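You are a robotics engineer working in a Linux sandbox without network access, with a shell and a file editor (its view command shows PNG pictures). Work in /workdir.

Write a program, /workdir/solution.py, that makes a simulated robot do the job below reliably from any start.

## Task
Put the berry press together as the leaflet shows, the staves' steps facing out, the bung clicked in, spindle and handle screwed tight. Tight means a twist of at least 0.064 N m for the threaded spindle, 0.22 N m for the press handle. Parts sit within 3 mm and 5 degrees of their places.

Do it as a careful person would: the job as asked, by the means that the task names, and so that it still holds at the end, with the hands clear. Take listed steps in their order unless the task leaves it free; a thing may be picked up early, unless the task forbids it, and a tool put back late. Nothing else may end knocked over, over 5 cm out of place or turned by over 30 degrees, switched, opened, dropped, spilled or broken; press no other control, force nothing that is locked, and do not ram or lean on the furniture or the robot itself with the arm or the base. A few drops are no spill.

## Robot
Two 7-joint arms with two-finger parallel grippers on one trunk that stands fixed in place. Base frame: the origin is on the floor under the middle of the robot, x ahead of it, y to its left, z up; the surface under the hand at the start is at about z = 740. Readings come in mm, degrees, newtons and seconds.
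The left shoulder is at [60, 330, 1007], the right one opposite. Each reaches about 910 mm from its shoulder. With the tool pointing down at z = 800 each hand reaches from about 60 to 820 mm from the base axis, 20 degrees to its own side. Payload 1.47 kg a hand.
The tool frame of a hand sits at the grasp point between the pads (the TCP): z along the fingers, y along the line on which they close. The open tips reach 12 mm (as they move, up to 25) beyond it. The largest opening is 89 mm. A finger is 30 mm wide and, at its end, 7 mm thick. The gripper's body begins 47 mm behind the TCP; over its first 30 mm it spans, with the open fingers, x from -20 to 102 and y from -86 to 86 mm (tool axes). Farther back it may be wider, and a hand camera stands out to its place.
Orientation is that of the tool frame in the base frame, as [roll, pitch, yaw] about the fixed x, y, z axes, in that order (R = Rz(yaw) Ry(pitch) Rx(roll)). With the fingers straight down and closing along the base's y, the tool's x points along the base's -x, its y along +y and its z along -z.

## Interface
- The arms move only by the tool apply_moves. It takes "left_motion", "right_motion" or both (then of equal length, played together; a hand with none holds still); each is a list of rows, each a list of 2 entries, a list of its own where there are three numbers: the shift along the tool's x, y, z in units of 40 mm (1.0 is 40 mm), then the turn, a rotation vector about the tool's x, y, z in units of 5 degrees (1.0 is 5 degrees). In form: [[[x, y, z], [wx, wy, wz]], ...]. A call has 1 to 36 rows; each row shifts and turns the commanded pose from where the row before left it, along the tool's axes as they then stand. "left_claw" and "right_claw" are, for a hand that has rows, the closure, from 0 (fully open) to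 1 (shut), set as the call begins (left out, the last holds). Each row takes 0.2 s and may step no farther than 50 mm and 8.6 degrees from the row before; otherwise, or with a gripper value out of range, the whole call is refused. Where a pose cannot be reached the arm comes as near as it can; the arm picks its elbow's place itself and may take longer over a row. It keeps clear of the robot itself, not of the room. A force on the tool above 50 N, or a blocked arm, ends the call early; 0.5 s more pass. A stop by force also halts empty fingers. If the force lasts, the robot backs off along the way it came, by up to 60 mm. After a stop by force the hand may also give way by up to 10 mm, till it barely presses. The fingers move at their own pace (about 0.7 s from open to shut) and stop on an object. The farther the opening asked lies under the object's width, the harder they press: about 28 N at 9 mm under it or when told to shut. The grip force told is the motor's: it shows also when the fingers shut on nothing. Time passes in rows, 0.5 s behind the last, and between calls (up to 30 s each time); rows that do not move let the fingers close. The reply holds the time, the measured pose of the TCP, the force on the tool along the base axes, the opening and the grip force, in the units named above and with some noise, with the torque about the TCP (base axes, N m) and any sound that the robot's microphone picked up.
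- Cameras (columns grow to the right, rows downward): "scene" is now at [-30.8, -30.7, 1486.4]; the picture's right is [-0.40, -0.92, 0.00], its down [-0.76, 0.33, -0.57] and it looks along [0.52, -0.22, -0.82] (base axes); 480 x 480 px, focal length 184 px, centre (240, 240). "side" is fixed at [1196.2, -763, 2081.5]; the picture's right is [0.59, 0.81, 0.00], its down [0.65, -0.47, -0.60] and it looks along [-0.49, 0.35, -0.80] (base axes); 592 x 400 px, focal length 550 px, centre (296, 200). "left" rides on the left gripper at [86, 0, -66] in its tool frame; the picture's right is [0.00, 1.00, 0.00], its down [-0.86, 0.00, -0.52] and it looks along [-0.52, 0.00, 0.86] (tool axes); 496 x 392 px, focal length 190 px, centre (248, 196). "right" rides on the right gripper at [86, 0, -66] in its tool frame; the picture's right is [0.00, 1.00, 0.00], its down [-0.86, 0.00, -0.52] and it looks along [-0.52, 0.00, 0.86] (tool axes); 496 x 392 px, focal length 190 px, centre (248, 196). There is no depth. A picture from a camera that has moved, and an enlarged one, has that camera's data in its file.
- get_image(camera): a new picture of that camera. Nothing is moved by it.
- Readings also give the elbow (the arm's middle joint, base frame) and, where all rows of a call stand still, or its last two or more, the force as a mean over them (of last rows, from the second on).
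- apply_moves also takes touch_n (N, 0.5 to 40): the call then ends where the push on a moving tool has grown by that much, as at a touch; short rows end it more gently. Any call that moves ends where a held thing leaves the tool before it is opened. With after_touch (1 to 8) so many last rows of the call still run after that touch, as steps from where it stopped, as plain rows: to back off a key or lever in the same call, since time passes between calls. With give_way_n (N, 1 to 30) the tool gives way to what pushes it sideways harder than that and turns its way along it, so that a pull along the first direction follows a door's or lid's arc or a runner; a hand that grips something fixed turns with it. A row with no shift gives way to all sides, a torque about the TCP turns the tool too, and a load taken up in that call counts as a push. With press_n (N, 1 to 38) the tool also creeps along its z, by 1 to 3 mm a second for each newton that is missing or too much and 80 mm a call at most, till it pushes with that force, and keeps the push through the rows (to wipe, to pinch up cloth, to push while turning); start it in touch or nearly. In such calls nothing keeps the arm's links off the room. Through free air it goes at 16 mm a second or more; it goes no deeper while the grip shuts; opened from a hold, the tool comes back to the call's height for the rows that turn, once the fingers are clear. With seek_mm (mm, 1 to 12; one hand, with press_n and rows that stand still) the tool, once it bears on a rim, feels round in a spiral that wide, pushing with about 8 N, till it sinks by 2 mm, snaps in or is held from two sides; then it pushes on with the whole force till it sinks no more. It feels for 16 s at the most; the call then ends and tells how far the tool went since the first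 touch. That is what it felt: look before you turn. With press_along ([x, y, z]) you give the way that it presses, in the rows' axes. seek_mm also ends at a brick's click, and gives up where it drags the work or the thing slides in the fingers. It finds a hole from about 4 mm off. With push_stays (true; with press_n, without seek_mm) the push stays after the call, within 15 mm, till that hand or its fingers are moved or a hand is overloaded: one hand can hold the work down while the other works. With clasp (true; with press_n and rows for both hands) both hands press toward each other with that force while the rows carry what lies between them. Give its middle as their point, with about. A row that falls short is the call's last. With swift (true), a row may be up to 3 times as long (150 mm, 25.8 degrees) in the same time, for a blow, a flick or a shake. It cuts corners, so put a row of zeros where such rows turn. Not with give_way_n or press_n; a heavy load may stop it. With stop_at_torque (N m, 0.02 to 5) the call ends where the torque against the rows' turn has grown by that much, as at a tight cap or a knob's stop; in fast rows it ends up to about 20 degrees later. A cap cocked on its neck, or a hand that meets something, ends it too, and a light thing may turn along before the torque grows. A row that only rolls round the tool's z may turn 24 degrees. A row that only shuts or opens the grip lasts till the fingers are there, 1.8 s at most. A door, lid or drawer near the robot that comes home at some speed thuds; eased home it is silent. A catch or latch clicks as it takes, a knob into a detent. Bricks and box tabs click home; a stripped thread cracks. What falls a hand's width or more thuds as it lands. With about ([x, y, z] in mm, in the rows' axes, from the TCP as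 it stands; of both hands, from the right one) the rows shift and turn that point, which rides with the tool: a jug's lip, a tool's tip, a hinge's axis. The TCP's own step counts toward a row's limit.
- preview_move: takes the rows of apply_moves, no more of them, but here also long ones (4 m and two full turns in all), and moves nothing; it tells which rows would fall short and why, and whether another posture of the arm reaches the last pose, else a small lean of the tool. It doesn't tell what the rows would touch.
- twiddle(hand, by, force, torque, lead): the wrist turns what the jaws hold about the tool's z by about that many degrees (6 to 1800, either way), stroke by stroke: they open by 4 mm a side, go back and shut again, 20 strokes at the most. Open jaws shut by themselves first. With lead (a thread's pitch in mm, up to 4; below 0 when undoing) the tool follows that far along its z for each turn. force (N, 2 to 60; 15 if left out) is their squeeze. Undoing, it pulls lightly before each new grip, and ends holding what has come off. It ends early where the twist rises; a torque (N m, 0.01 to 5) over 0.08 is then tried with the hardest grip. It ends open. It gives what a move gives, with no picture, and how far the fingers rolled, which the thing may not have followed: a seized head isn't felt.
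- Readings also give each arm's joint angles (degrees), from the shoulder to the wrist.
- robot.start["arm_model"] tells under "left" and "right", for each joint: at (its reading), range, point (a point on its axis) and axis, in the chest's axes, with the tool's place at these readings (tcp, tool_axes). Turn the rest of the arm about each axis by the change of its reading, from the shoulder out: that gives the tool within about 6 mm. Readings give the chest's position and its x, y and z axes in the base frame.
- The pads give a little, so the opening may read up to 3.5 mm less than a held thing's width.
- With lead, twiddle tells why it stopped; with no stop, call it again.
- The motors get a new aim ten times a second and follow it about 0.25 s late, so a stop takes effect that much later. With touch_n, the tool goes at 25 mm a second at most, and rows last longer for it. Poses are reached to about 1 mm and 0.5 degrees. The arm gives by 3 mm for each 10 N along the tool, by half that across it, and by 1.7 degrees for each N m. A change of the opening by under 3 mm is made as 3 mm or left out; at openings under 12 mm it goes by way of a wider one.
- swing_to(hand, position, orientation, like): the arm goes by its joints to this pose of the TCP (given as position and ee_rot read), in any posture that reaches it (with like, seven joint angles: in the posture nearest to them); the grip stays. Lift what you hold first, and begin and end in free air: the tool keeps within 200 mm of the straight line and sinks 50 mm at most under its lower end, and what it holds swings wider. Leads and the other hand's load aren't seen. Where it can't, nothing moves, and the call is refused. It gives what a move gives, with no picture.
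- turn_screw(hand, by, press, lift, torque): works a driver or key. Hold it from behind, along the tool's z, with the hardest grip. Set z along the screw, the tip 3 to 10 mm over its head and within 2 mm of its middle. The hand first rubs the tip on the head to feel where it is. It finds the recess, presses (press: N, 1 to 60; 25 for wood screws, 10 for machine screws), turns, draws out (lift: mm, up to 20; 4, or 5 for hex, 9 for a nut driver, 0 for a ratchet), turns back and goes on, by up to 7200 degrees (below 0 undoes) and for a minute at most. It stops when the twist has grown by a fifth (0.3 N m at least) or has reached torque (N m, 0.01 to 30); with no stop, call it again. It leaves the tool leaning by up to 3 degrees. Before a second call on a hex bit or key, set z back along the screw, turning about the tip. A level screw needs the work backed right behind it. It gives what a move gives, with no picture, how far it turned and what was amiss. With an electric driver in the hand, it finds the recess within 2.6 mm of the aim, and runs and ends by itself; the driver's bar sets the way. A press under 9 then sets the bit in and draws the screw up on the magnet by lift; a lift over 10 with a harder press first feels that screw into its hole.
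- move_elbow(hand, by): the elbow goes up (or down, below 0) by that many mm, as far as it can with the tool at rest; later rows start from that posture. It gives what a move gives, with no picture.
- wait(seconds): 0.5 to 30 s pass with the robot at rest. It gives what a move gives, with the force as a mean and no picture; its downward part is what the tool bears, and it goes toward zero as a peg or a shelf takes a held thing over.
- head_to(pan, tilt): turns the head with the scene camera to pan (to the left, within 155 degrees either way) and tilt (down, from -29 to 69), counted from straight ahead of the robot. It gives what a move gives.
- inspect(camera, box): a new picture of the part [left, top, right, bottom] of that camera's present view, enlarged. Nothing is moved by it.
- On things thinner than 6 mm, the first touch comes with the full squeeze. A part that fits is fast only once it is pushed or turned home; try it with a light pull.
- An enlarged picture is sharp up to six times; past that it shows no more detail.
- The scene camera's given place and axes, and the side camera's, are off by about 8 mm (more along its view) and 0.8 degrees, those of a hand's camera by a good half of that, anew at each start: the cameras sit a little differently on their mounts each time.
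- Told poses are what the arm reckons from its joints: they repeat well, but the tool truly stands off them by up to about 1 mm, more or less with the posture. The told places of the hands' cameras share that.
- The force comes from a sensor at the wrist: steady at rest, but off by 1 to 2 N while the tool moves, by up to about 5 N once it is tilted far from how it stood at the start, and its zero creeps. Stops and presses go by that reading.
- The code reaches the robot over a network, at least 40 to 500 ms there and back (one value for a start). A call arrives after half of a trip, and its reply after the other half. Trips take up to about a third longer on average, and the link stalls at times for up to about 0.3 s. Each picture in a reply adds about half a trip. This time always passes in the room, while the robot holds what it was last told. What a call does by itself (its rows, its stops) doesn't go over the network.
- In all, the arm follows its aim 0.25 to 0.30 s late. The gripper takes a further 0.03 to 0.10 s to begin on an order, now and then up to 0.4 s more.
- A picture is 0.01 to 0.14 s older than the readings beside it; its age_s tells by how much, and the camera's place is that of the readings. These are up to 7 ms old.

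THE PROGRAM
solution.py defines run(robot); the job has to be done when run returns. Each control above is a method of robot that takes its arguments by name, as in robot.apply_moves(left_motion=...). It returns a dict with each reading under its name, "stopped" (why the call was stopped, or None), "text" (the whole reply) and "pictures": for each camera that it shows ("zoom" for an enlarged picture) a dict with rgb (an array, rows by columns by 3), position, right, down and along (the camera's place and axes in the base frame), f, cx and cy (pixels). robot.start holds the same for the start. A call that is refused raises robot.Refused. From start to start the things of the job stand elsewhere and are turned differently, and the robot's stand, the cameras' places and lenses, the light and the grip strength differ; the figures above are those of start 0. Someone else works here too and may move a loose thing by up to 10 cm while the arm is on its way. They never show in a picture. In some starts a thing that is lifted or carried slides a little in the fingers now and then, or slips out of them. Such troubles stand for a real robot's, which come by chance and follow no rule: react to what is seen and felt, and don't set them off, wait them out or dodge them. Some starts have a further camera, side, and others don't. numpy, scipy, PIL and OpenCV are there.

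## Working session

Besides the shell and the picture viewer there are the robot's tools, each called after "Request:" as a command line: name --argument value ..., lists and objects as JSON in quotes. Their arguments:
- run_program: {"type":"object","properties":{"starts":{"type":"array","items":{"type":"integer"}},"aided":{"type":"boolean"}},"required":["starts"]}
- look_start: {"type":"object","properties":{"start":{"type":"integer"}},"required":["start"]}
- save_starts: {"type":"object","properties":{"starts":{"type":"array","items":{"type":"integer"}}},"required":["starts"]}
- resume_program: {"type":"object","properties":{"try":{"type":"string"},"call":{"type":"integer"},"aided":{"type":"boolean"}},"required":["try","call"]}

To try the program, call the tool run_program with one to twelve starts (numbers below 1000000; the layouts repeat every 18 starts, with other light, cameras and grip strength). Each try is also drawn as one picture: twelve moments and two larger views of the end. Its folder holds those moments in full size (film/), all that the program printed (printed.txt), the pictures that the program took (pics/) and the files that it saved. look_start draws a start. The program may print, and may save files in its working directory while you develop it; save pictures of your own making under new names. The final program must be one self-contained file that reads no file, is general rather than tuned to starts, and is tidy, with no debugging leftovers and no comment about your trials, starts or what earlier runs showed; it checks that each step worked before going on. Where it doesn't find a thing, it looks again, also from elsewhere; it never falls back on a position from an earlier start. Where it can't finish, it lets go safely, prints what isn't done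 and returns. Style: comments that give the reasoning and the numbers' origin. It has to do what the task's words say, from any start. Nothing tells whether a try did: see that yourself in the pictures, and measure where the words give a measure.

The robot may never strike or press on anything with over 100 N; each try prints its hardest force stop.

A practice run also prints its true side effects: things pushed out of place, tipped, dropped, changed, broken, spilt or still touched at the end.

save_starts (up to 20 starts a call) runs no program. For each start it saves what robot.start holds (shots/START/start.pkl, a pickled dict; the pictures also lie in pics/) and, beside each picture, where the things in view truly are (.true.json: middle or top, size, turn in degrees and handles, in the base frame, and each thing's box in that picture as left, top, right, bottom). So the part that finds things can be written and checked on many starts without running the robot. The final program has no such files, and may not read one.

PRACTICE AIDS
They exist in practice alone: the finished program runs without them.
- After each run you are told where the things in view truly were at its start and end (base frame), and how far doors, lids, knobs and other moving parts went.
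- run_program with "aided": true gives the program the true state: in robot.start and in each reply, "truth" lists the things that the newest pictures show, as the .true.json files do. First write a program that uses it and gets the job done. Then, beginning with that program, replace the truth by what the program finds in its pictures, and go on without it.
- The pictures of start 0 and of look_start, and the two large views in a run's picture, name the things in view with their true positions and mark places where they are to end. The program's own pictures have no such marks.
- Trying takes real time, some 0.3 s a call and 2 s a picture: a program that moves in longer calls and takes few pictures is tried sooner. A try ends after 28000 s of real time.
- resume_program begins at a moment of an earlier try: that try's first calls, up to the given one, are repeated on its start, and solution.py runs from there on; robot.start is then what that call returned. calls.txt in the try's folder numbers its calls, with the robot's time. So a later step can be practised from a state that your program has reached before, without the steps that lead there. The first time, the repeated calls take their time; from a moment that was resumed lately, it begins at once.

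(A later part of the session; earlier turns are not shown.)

```bash
cd /workdir
for r in runs/032_*; do echo "== $r"; grep -h "INJECT\|Setback\|SKIPPED\|Giving\|spindle twist\|no preview\|refused" $r/log.txt | sed 's/  */ /g; s/Setback in fitting//' | cut -c1-130 | uniq -c | sed 's/^ *//' ; done
```

```text
== runs/032_start228
1  [25] INJECT descend bung [475.64 -52.35 829.99]
1  the bung: the bung has slipped out of the fingers.
1  [38] INJECT fly bung [ 356.34 -151.92 897.92]
1  the bung: the bung has slipped out of the fingers.
2  the bung: there is no way to get the bung to its seat.
1  the bung: the bung lies otherwise than it seemed.
1  the bung: the fingers did not get the bung.
2  the bung: there is no way to get the bung to its seat.
1 SKIPPED fitting the bung did not succeed
1  [129] spindle twist [(0.4, 0.1), (0.8, 0.11), (1.2, 0.1), (1.6, 0.1), (2.2, 0.07)]
1  [180] INJECT insert stave [ 556.62 -145.23 833.21]
1  stave 8: the stave has slipped out of the fingers.
1  [208] INJECT fly stave [602.16 229.5 927.2 ]
1  stave 9: the stave has slipped out of the fingers.
1  [256] INJECT pick block [384.74 96.68 779.48]
1  the lower block: the block has slipped out of the fingers.
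1  [271] no preview False right [-89.8, 16.7, 126.4, 121.6, -14.5, 69.2, 11.8] [ 177.89 -258.97 1085.51] [ 30.96 -51.39 0. ] 180.0 [
1  the handle: the handle lies otherwise than it seemed.
== runs/032_start229
1  [18] INJECT fly bung [567.79 -28.72 884.99]
1  the bung: the bung has slipped out of the fingers.
2  the bung: there is no way to get the bung to its seat.
2  the bung: the bung is not where it was.
1  the bung: the fingers did not get the bung.
1  the bung: the bung is not where it was.
1 SKIPPED fitting the bung did not succeed
1  [129] spindle twist [(0.4, 0.08), (0.7, 0.1), (1.6, 0.03), (2.0, 0.09), (2.3, 0.09)]
2  stave 3: the stave has slipped out of the fingers.
1  stave 3: there is no way to get the stave to its seat.
1  [230] INJECT fly stave [260.52 229.27 927.09]
1  stave 9: the stave has slipped out of the fingers.
3  stave 10: there is no way to get the stave to its seat.
1  stave 10: the stave lies otherwise than it seemed.
1  stave 10: the stave is not where it was.
4  stave 10: the stave lies otherwise than it seemed.
1  stave 10: the fingers did not get the stave.
2  stave 10: there is no way to get the stave to its seat.
1 SKIPPED fitting stave 10 did not succeed
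1  [373] INJECT fly block [ 303.39 -273.18 891.58]
2  the lower block: the block has slipped out of the fingers.
1  [422] INJECT descend block [ 455.77 -198.95 924.67]
1  the upper block: the block has slipped out of the fingers.
1  [437] no preview False right [25.6, 4.1, -7.6, 107.0, 0.3, 69.0, -0.3] [ 258.83 -264.01 1085.51] [ 18.9 -56.95 0. ] 180.0 ['right
1  the upper block: there is no way to get the block to its seat.
1  [466] INJECT fly washer [ 355.47 -408.29 917.4 ]
1  the washer: the washer has slipped out of the fingers.
== runs/032_start230
1  the bung: the fingers did not get the bung.
1  [42] INJECT fly bung [362.8 14.75 883.93]
1  the bung: the bung has slipped out of the fingers.
1  [57] no preview False right [-11.5, 8.2, 62.2, 106.9, -7.7, 69.6, 6.0] [ 201.4 -176.21 1085.51] [ 44.17 -40.61 0. ] 180.0 ['right
1  [58] no preview False right [-80.0, -112.7, -17.6, 169.0, 61.8, 139.1, -72.6] [283.32 30.54 997.79] [-0. -0. -0.] 259.18 ["right 
1  [67] INJECT fly plate [ 408.61 -318.83 891.5 ]
1  the plate: the plate has slipped out of the fingers.
4  the plate: there is no way to get the plate to its seat.
1  the plate: the plate is not where it was.
1  the plate: there is no way to get the plate to its seat.
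1 Giving up: fitting the plate did not succeed. Not done: the plate, the spindle, stave 1, stave 2, stave 3, stave 4, stave 5, stave
== runs/032_start231
1  [35] INJECT descend plate [555.62 -99.8 867.98]
1  the plate: the plate has slipped out of the fingers.
1  [61] spindle twist [(0.4, 0.13), (0.7, 0.14), (1.0, 0.13), (1.5, 0.13), (2.2, 0.12)]
1  [78] INJECT fly stave [496.9 -2.4 962.7]
1  stave 3: the stave has slipped out of the fingers.
1  [113] INJECT descend stave [440.51 150.26 922.29]
2  stave 5: the stave has slipped out of the fingers.
1  stave 5: the stave is not where it was.
1  [165] INJECT descend stave [605.65 -83.09 912.86]
1  stave 6: the stave has slipped out of the fingers.
1  stave 8: the stave has slipped out of the fingers.
1  [210] no preview False left [-27.1, 8.0, 55.3, 106.1, -7.0, 69.2, 5.0] [ 253.35 239.23 1085.51] [-25.5 -54.31 -0. ] 180.0 ['left 
2  stave 9: the stave has slipped out of the fingers.
1  the hoop: the hoop has slipped out of the fingers.
1  [289] INJECT fly block [529.19 -34.11 926.98]
1  the upper block: the block has slipped out of the fingers.
== runs/032_start232
1  [18] INJECT fly bung [319. -11.6 883.43]
1  the bung: the bung has slipped out of the fingers.
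1  [33] no preview False right [49.6, 1.9, 2.6, 109.5, -0.2, 68.6, 0.0] [ 181.93 -173.33 1085.51] [ 47.35 -36.85 0. ] 180.0 ['right 
1  the bung: the bung is not where it was.
1  [51] no preview False right [18.7, 2.5, 34.1, 109.3, -1.6, 68.8, 0.9] [ 181.93 -173.33 1085.51] [ 47.35 -36.85 0. ] 180.0 ['right
1  [61] no preview False left [-105.2, -33.2, 142.2, 112.2, 67.9, 87.7, -147.7] [ 233.9 -126.76 904.15] [ 27.5 -47.63 0. ] 279.16 ['
1  [61] no preview True left [-30.3, -31.9, -5.0, 126.5, -2.7, 85.4, -84.1] [ 233.9 -126.76 904.15] [ 27.5 -47.63 0. ] 279.16 ['left
1  the bung: the left arm fell short of its aim.
1  [61] no preview False left [-30.3, -31.9, -5.0, 126.6, -2.7, 85.3, -84.1] [ 249.26 -117.89 906.43] [ 15. -25.98 0. ] 97.09 ['left
1  [61] no preview True left [-30.2, -31.9, -5.1, 126.6, -2.7, 85.3, -84.6] [ 249.26 -117.89 906.43] [ 15. -25.98 0. ] 97.09 ['left 
1  the bung: the left arm fell short of its aim.
1  the bung: the bung lies otherwise than it seemed.
1  [65] no preview False left [-81.6, -12.0, 141.7, 153.0, -7.4, -38.1, 11.8] [ 305.7 -171.84 918.52] [ 30.31 -17.5 0. ] 123.91 ['le
1  [72] INJECT fly plate [ 285.25 -374.34 892.5 ]
1  the plate: the plate has slipped out of the fingers.
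1  [93] spindle twist [(0.4, 0.09), (0.8, 0.09), (1.3, 0.11), (1.7, 0.1), (2.0, 0.1)]
1  [96] INJECT fly stave [517.08 13.21 962.52]
1  stave 1: the stave has slipped out of the fingers.
1  [121] INJECT fly stave [ 472.19 -210.19 963.02]
1  stave 3: the stave has slipped out of the fingers.
1  stave 3: the stave is not where it was.
1  [194] INJECT fly stave [ 410.91 -116.44 962.89]
1  stave 10: the stave has slipped out of the fingers.
1  [209] no preview False right [32.0, -1.4, -6.1, 113.4, 0.2, 68.3, -0.2] [ 220.9 -251.44 1085.51] [ 26.32 -53.92 0. ] 180.0 ['righ
1  [221] INJECT descend hoop [ 455.9 -199.4 914.85]
1  the hoop: the hoop has slipped out of the fingers.
1  [236] no preview False right [-1.4, 4.4, 20.3, 107.0, -1.5, 69.0, 1.1] [ 258.62 -264.46 1085.51] [ 18.8 -56.98 0. ] 180.0 ['right
== runs/032_start233
1  [39] spindle twist [(0.3, 0.11), (0.6, 0.1), (1.2, 0.11), (1.7, 0.11), (2.2, 0.1)]
1  [108] INJECT descend block [337.92 265.46 798.74]
1  the upper block: the block has slipped out of the fingers.
1  [127] INJECT descend washer [ 455.55 -199.09 912.79]
1  the washer: the washer has slipped out of the fingers.
1  [142] no preview False right [-14.6, 4.9, 34.4, 107.0, -3.3, 69.1, 2.2] [ 258.44 -264.4 1085.51] [ 18.83 -56.97 0. ] 180.0 ['righ
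1  [151] no preview False right [-37.3, -14.4, 52.1, 129.4, 13.6, 60.4, 172.4] [ 455.77 -198.82 963.5 ] [-0. 0. 0.] 176.78 ['right h
1  [151] no preview False right [-37.3, -13.7, 52.3, 130.2, 13.6, 59.3, 172.7] [ 455.77 -198.82 955.9 ] [-0. 0. 0.] 176.78 ['right h
== runs/032_start234
1  [20] INJECT fly bung [ 371.73 -251.16 892.93]
1  the bung: the bung has slipped out of the fingers.
3  the bung: there is no way to get the bung to its seat.
1  the bung: the bung is not where it was.
1  the bung: the fingers did not get the bung.
1  [117] no preview False right [135.9, 23.7, -129.1, 125.7, 19.2, 71.0, -16.5] [ 170.46 -301.99 1085.51] [ 14.75 -58.16 0. ] 180.0 
1  the bung: the bung is not where it was.
1 SKIPPED fitting the bung did not succeed
1  [129] spindle twist [(0.3, 0.13), (0.5, 0.16), (1.2, 0.17), (1.7, 0.15), (2.0, 0.15)]
== runs/032_start235
1  [30] INJECT insert plate [ 454.36 -249.86 806.6 ]
1  the plate: the plate has slipped out of the fingers.
1  [45] no preview False right [-3.2, 1.3, 15.0, 110.4, -0.5, 68.4, 0.4] [ 250.88 -291.19 1085.51] [ 11.96 -58.8 0. ] 180.0 ['right 
1  [50] INJECT descend plate [ 454.6 -248.76 876.66]
1  the plate: the plate has slipped out of the fingers.
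1  [65] no preview False right [-22.3, 2.0, 34.5, 109.9, -1.3, 68.7, 1.1] [ 251.14 -290.59 1085.51] [ 12.12 -58.76 0. ] 180.0 ['righ
1  [76] spindle twist [(0.4, 0.12), (0.8, 0.13), (1.4, 0.13), (1.8, 0.14), (2.3, 0.16)]
1  [81] INJECT descend stave [ 403.8 -265.63 858.57]
1  stave 1: the stave has slipped out of the fingers.
1  [96] no preview False right [0.8, -8.6, 9.2, 121.1, 1.5, 67.8, -1.1] [ 199.3 -303.93 1085.51] [ 11.04 -58.98 0. ] 180.0 ['right h
1  [114] INJECT fly stave [ 471.59 -227.39 963.91]
1  stave 4: the stave has slipped out of the fingers.
1  [158] INJECT descend stave [ 423.68 -205.39 913.73]
1  stave 9: the stave has slipped out of the fingers.
1  [173] no preview False right [5.7, -2.2, 13.0, 114.2, 0.2, 67.9, -0.3] [ 227.18 -272.9 1085.51] [ 19.39 -56.78 0. ] 180.0 ['right
1  stave 9: there is no way to get the stave to its seat.
1  [190] no preview False right [-38.2, -4.1, 55.3, 114.3, 3.9, 67.9, -3.3] [ 227.18 -272.9 1085.51] [ 19.39 -56.78 0. ] 180.0 ['rig
1  stave 10: there is no way to get the stave to its seat.
1  [236] INJECT descend block [ 455.22 -249.23 920.66]
1  the lower block: the block has slipped out of the fingers.
1  [251] no preview False right [-3.4, 1.5, 14.9, 110.0, -0.4, 68.5, 0.2] [ 251.7 -290.96 1085.51] [ 11.97 -58.79 0. ] 180.0 ['right
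1  the lower block: the right hand met something on its way down.
3  the lower block: there is no way to get the block to its seat.
1  [305] no preview False right [38.0, 1.6, -26.9, 110.3, 1.1, 68.2, -1.0] [ 251.7 -290.96 1085.51] [ 11.97 -58.79 0. ] 180.0 ['righ
1  the lower block: there is no way to get the block to its seat.
1  [322] no preview False right [37.0, 1.7, -25.8, 110.2, 0.8, 68.4, -0.5] [ 251.7 -290.96 1085.51] [ 11.97 -58.79 0. ] 180.0 ['righ
1  the lower block: there is no way to get the block to its seat.
1 Giving up: fitting the lower block did not succeed. Not done: the lower block, the upper block, the washer, the handle.
== runs/032_start236
1  [19] INJECT descend bung [355.76 37.62 873.26]
1  the bung: the bung has slipped out of the fingers.
1  [58] spindle twist [(0.3, 0.13), (0.6, 0.13), (1.2, 0.13), (1.7, 0.15), (2.0, 0.15)]
1  [98] INJECT fly stave [419.66 66.4 964. ]
1  stave 8: the stave has slipped out of the fingers.
1  [144] INJECT fly block [473.59 -64.64 928.88]
1  the lower block: the block has slipped out of the fingers.
1  the lower block: there is no way to get the block to its seat.
1  the upper block: there is no way to get the block to its seat.
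1  the upper block: the block is not where it was.
5  the upper block: there is no way to get the block to its seat.
1 Giving up: fitting the upper block did not succeed. Not done: the upper block, the washer, the handle.
== runs/032_start237
1  [23] no preview False left [-128.0, -42.7, 151.9, 73.6, 67.2, 74.9, -105.4] [ 324.36 -215.14 904.15] [-18.5 -51.8 -0. ] 224.48 ["
1  the bung: the bung would not enter its seat.
1  [54] spindle twist [(0.1, 0.06), (0.5, 0.17), (1.0, 0.18), (1.6, 0.18), (1.9, 0.19)]
1  [128] INJECT pick block [315.55 2.08 857.18]
1  the lower block: the block has slipped out of the fingers.
1  the lower block: there is no way to get the block to its seat.
1  the upper block: there is no way to get the block to its seat.
1  [171] no preview False left [-21.8, 17.9, 82.1, 106.9, -18.6, 71.4, 13.8] [ 187.85 166.01 1085.51] [-47.32 -36.89 -0. ] 180.0 ['l
1  [172] no preview False left [-74.8, -113.2, -17.1, 169.0, 62.2, 138.3, -71.5] [378.31 51.22 997.79] [-0. 0. 0.] 259.15 ["left han
1  the upper block: the block is not where it was.
1  [189] no preview False left [21.0, 4.4, 32.2, 107.3, -2.9, 69.0, 2.1] [ 187.85 166.01 1085.51] [-47.32 -36.89 -0. ] 180.0 ['left 
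1  [190] no preview False left [-75.0, -113.0, -17.7, 169.0, 61.6, 138.6, -72.1] [378.31 51.22 997.79] [-0. 0. 0.] 259.15 ["left han
1  the upper block: there is no way to get the block to its seat.
1  [206] no preview False left [25.7, 4.2, 27.3, 107.3, -2.2, 69.0, 1.8] [ 187.85 166.01 1085.51] [-47.32 -36.89 -0. ] 180.0 ['left 
1  [207] no preview False left [-74.4, -112.9, -17.2, 168.9, 61.8, 138.3, -71.5] [378.31 51.22 997.79] [-0. 0. 0.] 259.15 ["left han
1  the upper block: there is no way to get the block to its seat.
1  [223] no preview False left [25.7, 4.1, 27.2, 107.4, -1.9, 68.8, 1.3] [ 187.85 166.01 1085.51] [-47.32 -36.89 -0. ] 180.0 ['left 
1  [224] no preview False left [-77.5, -111.8, -18.0, 168.6, 61.2, 140.9, -74.2] [378.31 51.22 997.79] [-0. 0. 0.] 259.15 ["left han
1  the upper block: the block is not where it was.
1  [241] no preview False left [28.4, 4.3, 24.4, 107.1, -2.0, 69.1, 1.5] [ 187.85 166.01 1085.51] [-47.32 -36.89 -0. ] 180.0 ['left 
1  [242] no preview False left [-74.9, -113.0, -17.3, 168.9, 62.3, 138.4, -71.5] [378.31 51.22 997.79] [-0. 0. 0.] 259.15 ["left han
1  the upper block: there is no way to get the block to its seat.
1  [258] no preview False left [20.3, 4.4, 32.7, 107.5, -2.6, 68.8, 1.9] [ 187.85 166.01 1085.51] [-47.32 -36.89 -0. ] 180.0 ['left 
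1  [259] no preview False left [-75.9, -112.9, -17.6, 168.8, 61.5, 139.5, -72.7] [378.31 51.22 997.79] [-0. 0. 0.] 259.15 ["left han
1  the upper block: the block is not where it was.
1 Giving up: fitting the upper block did not succeed. Not done: the upper block, the washer, the handle.
== runs/032_start238
1  the bung: the bung is not where it was.
1  [33] no preview False right [50.9, 6.5, 7.2, 104.0, -1.3, 69.7, 0.9] [ 178.37 -143.76 1085.51] [ 50.64 -32.19 0. ] 180.0 ['right 
1  [34] no preview False right [-78.5, -113.1, -16.8, 169.0, 66.7, 145.7, -73.3] [222.55 74.19 997.79] [-0. -0. -0.] 259.47 ["right 
1  the bung: the bung has slipped out of the fingers.
1  [57] no preview False left [11.0, -19.6, 21.9, 130.0, 7.7, 68.3, -6.7] [ 164.6 254.89 1024.18] [-35. -48.74 -0. ] 180.0 ['left ha
1  [57] no preview True left [-30.3, -32.1, -4.9, 126.8, -2.8, 85.1, -84.5] [ 164.6 254.89 1024.18] [-35. -48.74 -0. ] 180.0 ["left 
1  the bung: there is no way to get the bung to its seat.
1  [74] no preview False left [15.7, -18.7, 18.0, 129.8, 6.0, 68.2, -5.2] [ 164.6 254.89 1024.18] [-35. -48.74 -0. ] 180.0 ['left ha
1  [74] no preview True left [-30.1, -32.1, -5.1, 126.8, -2.7, 85.2, -84.1] [ 164.6 254.89 1024.18] [-35. -48.74 -0. ] 180.0 ["left 
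1  the bung: the bung is not where it was.
1  [92] no preview False left [15.4, -18.8, 18.0, 129.8, 6.1, 68.2, -5.5] [ 164.6 254.89 1024.18] [-35. -48.74 -0. ] 180.0 ['left ha
1  [92] no preview True left [-30.2, -31.9, -5.1, 126.6, -2.7, 85.3, -84.3] [ 164.6 254.89 1024.18] [-35. -48.74 -0. ] 180.0 ["left 
4  the bung: the bung lies otherwise than it seemed.
1  the bung: the fingers did not get the bung.
1  [114] no preview False left [14.9, -19.0, 18.5, 129.9, 6.3, 68.2, -5.8] [ 164.6 254.89 1024.18] [-35. -48.74 -0. ] 180.0 ['left h
1  [114] no preview True left [-30.5, -32.0, -4.9, 126.8, -2.5, 85.2, -84.4] [ 164.6 254.89 1024.18] [-35. -48.74 -0. ] 180.0 ["left
1  [116] no preview False left [39.1, -37.1, 60.4, 150.4, -23.7, 77.3, 121.1] [ 215.12 -136.61 909.88] [ 7.26 -45.66 0. ] 243.49 ['l
1  [116] no preview True left [-30.3, -32.1, -5.0, 126.8, -2.6, 85.1, -84.2] [ 215.12 -136.61 909.88] [ 7.26 -45.66 0. ] 243.49 ['le
1  the bung: the left arm fell short of its aim.
1  the bung: the bung lies otherwise than it seemed.
1  the bung: the fingers did not get the bung.
1  [133] no preview False left [14.9, -19.0, 18.3, 130.1, 6.6, 68.2, -5.7] [ 164.6 254.89 1024.18] [-35. -48.74 -0. ] 180.0 ['left h
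1  [133] no preview True left [-30.4, -32.2, -5.0, 126.9, -2.6, 84.9, -84.5] [ 164.6 254.89 1024.18] [-35. -48.74 -0. ] 180.0 ["left
1  the bung: the bung is not where it was.
1 SKIPPED fitting the bung did not succeed
1  [137] INJECT fly plate [ 459.26 -239.53 892.5 ]
1  the plate: the plate has slipped out of the fingers.
1  [152] no preview False right [13.0, 5.2, 1.7, 105.6, 0.0, 69.3, -0.2] [ 267.5 -275.22 1085.51] [ 15.32 -58.01 0. ] 180.0 ['right 
1  [157] no preview False left [15.4, -18.8, 18.0, 129.6, 6.1, 68.6, -5.3] [ 164.6 254.89 1024.18] [-35. -48.74 -0. ] 180.0 ['left h
1  [157] no preview True left [-30.1, -32.0, -5.2, 126.7, -2.7, 85.1, -84.3] [ 164.6 254.89 1024.18] [-35. -48.74 -0. ] 180.0 ["left
1  the plate: there is no way to get the plate to its seat.
1  [174] no preview False left [19.2, -18.5, 14.8, 129.9, 4.6, 68.1, -4.0] [ 164.6 254.89 1024.18] [-35. -48.74 -0. ] 180.0 ['left h
1  [174] no preview True left [-30.3, -32.1, -5.0, 126.8, -2.6, 85.1, -84.4] [ 164.6 254.89 1024.18] [-35. -48.74 -0. ] 180.0 ["left
1  the plate: there is no way to get the plate to its seat.
1  [191] no preview False right [-31.3, 7.3, 48.4, 105.9, -5.6, 69.2, 4.3] [ 267.5 -275.22 1085.51] [ 15.32 -58.01 0. ] 180.0 ['righ
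1  [196] no preview False left [11.2, -19.2, 21.8, 129.7, 7.6, 68.5, -6.5] [ 164.6 254.89 1024.18] [-35. -48.74 -0. ] 180.0 ['left h
1  [196] no preview True left [-30.2, -32.0, -5.0, 126.8, -2.8, 85.1, -84.4] [ 164.6 254.89 1024.18] [-35. -48.74 -0. ] 180.0 ["left
1  the plate: there is no way to get the plate to its seat.
1  [213] no preview False right [24.2, 5.0, -9.8, 105.9, 1.0, 69.1, -0.9] [ 267.5 -275.22 1085.51] [ 15.32 -58.01 0. ] 180.0 ['right
1  [218] no preview False left [15.2, -19.1, 18.1, 130.0, 6.5, 68.1, -5.5] [ 164.6 254.89 1024.18] [-35. -48.74 -0. ] 180.0 ['left h
1  [218] no preview True left [-30.0, -31.9, -5.2, 126.7, -2.7, 85.3, -84.2] [ 164.6 254.89 1024.18] [-35. -48.74 -0. ] 180.0 ["left
1  the plate: there is no way to get the plate to its seat.
1  [235] no preview False right [-25.8, 7.2, 43.0, 105.5, -5.5, 69.7, 4.1] [ 267.5 -275.22 1085.51] [ 15.32 -58.01 0. ] 180.0 ['righ
1  [240] no preview False left [15.0, -19.1, 18.4, 130.0, 6.3, 68.1, -5.7] [ 164.6 254.89 1024.18] [-35. -48.74 -0. ] 180.0 ['left h
1  [240] no preview True left [-30.2, -32.1, -5.0, 126.8, -2.7, 85.2, -84.4] [ 164.6 254.89 1024.18] [-35. -48.74 -0. ] 180.0 ["left
1  the plate: there is no way to get the plate to its seat.
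1  [257] no preview False right [-16.5, 5.9, 32.5, 105.8, -3.2, 69.2, 2.5] [ 267.5 -275.22 1085.51] [ 15.32 -58.01 0. ] 180.0 ['righ
1  [262] no preview False left [11.0, -19.4, 21.8, 129.8, 7.7, 68.3, -6.8] [ 164.6 254.89 1024.18] [-35. -48.74 -0. ] 180.0 ['left h
1  [262] no preview True left [-30.1, -31.9, -5.1, 126.7, -2.7, 85.3, -84.1] [ 164.6 254.89 1024.18] [-35. -48.74 -0. ] 180.0 ["left
1  the plate: there is no way to get the plate to its seat.
1 Giving up: fitting the plate did not succeed. Not done: the plate, the spindle, stave 1, stave 2, stave 3, stave 4, stave 5, stave
== runs/032_start239
1  [24] no preview False left [-94.0, -26.7, 111.3, 147.7, -52.3, -56.0, 40.0] [356.3 -81.84 918.52] [30.31 17.5 0. ] 174.27 ['left 
1  [24] swing refused [-95.0, -5.5, 52.8, 101.1, -175.3, -82.2, 87.5]
1  [24] no preview True left [-95.0, -5.5, 52.8, 101.1, -175.3, -82.2, 87.5] [356.3 -81.84 918.52] [30.31 17.5 0. ] 174.27 ['left ha
1  the bung: the left arm fell short of its aim.
1  [24] no preview False left [-95.0, -5.5, 52.8, 101.1, -175.3, -82.2, 87.5] [365.9 250.67 918.52] [ 9.06 33.81 0. ] 179.54 ['left 
1  [24] swing refused [-99.3, -5.0, 58.0, 100.3, -176.1, -82.3, 87.8]
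1  [24] no preview True left [-99.3, -5.0, 58.0, 100.3, -176.1, -82.3, 87.8] [365.9 250.67 918.52] [ 9.06 33.81 0. ] 179.54 ['left h
1  the bung: the left arm fell short of its aim.
1  [24] no preview False left [-99.3, -5.0, 58.0, 100.3, -176.1, -82.3, 87.8] [376.3 118.16 918.52] [30.31 17.5 0. ] 153.81 ['left h
1  [24] swing refused [-99.4, -5.1, 57.5, 100.4, -175.5, -82.1, 87.2]
1  [24] no preview True left [-99.4, -5.1, 57.5, 100.4, -175.5, -82.1, 87.2] [376.3 118.16 918.52] [30.31 17.5 0. ] 153.81 ['left ha
1  the bung: the left arm fell short of its aim.
1  [24] no preview False left [-99.4, -5.1, 57.5, 100.4, -175.5, -82.1, 87.2] [366. 115.4 918.52] [35. -0. 0.] 125.04 ['left hand wo
1  [24] swing refused [-99.3, -5.0, 57.9, 100.3, -176.0, -82.3, 88.3]
1  [24] no preview True left [-99.3, -5.0, 57.9, 100.3, -176.0, -82.3, 88.3] [366. 115.4 918.52] [35. -0. 0.] 125.04 ['left hand wou
1  the bung: the left arm fell short of its aim.
1  [24] no preview False left [-99.3, -5.0, 57.9, 100.3, -176.0, -82.3, 88.3] [383.84 146.3 918.52] [-17.5 30.31 0. ] 239.56 ['left 
1  [24] swing refused [-99.3, -4.6, 57.6, 100.4, -175.7, -82.3, 87.4]
1  [24] no preview True left [-99.3, -4.6, 57.6, 100.4, -175.7, -82.3, 87.4] [383.84 146.3 918.52] [-17.5 30.31 0. ] 239.56 ['left h
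1  the bung: the left arm fell short of its aim.
1  [24] no preview False left [-99.3, -4.6, 57.6, 100.4, -175.7, -82.3, 87.4] [386. -4.6 918.52] [35. -0. 0.] 135.75 ['left hand wou
1  [24] swing refused [-99.1, -4.8, 58.0, 100.3, -176.2, -82.3, 88.5]
1  [24] no preview True left [-99.1, -4.8, 58.0, 100.3, -176.2, -82.3, 88.5] [386. -4.6 918.52] [35. -0. 0.] 135.75 ['left hand woul
1  the bung: the left arm fell short of its aim.
1  [26] INJECT pick bung [365.83 134.39 858.03]
1  the bung: the bung has slipped out of the fingers.
1  [54] INJECT fly spindle [ 503.99 -382.21 928.42]
1  the spindle: the spindle has slipped out of the fingers.
```

```bash
cd /workdir; wc -l src/*.py; cat build.sh; ls runs | tail -15
```

```text
   191 src/a_geometry.py
   310 src/b_parts.py
   248 src/c_arm.py
   535 src/d_vision.py
   206 src/e_plan.py
   824 src/f_job.py
  2314 total
#!/bin/bash
cd /workdir; cat src/*.py > core.py; cat core.py "$@" > solution.py; python3 -c "import ast;ast.parse(open('solution.py').read())"
029_start226
030_start227
031_start227
032_start228
032_start229
032_start230
032_start231
032_start232
032_start233
032_start234
032_start235
032_start236
032_start237
032_start238
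032_start239
```

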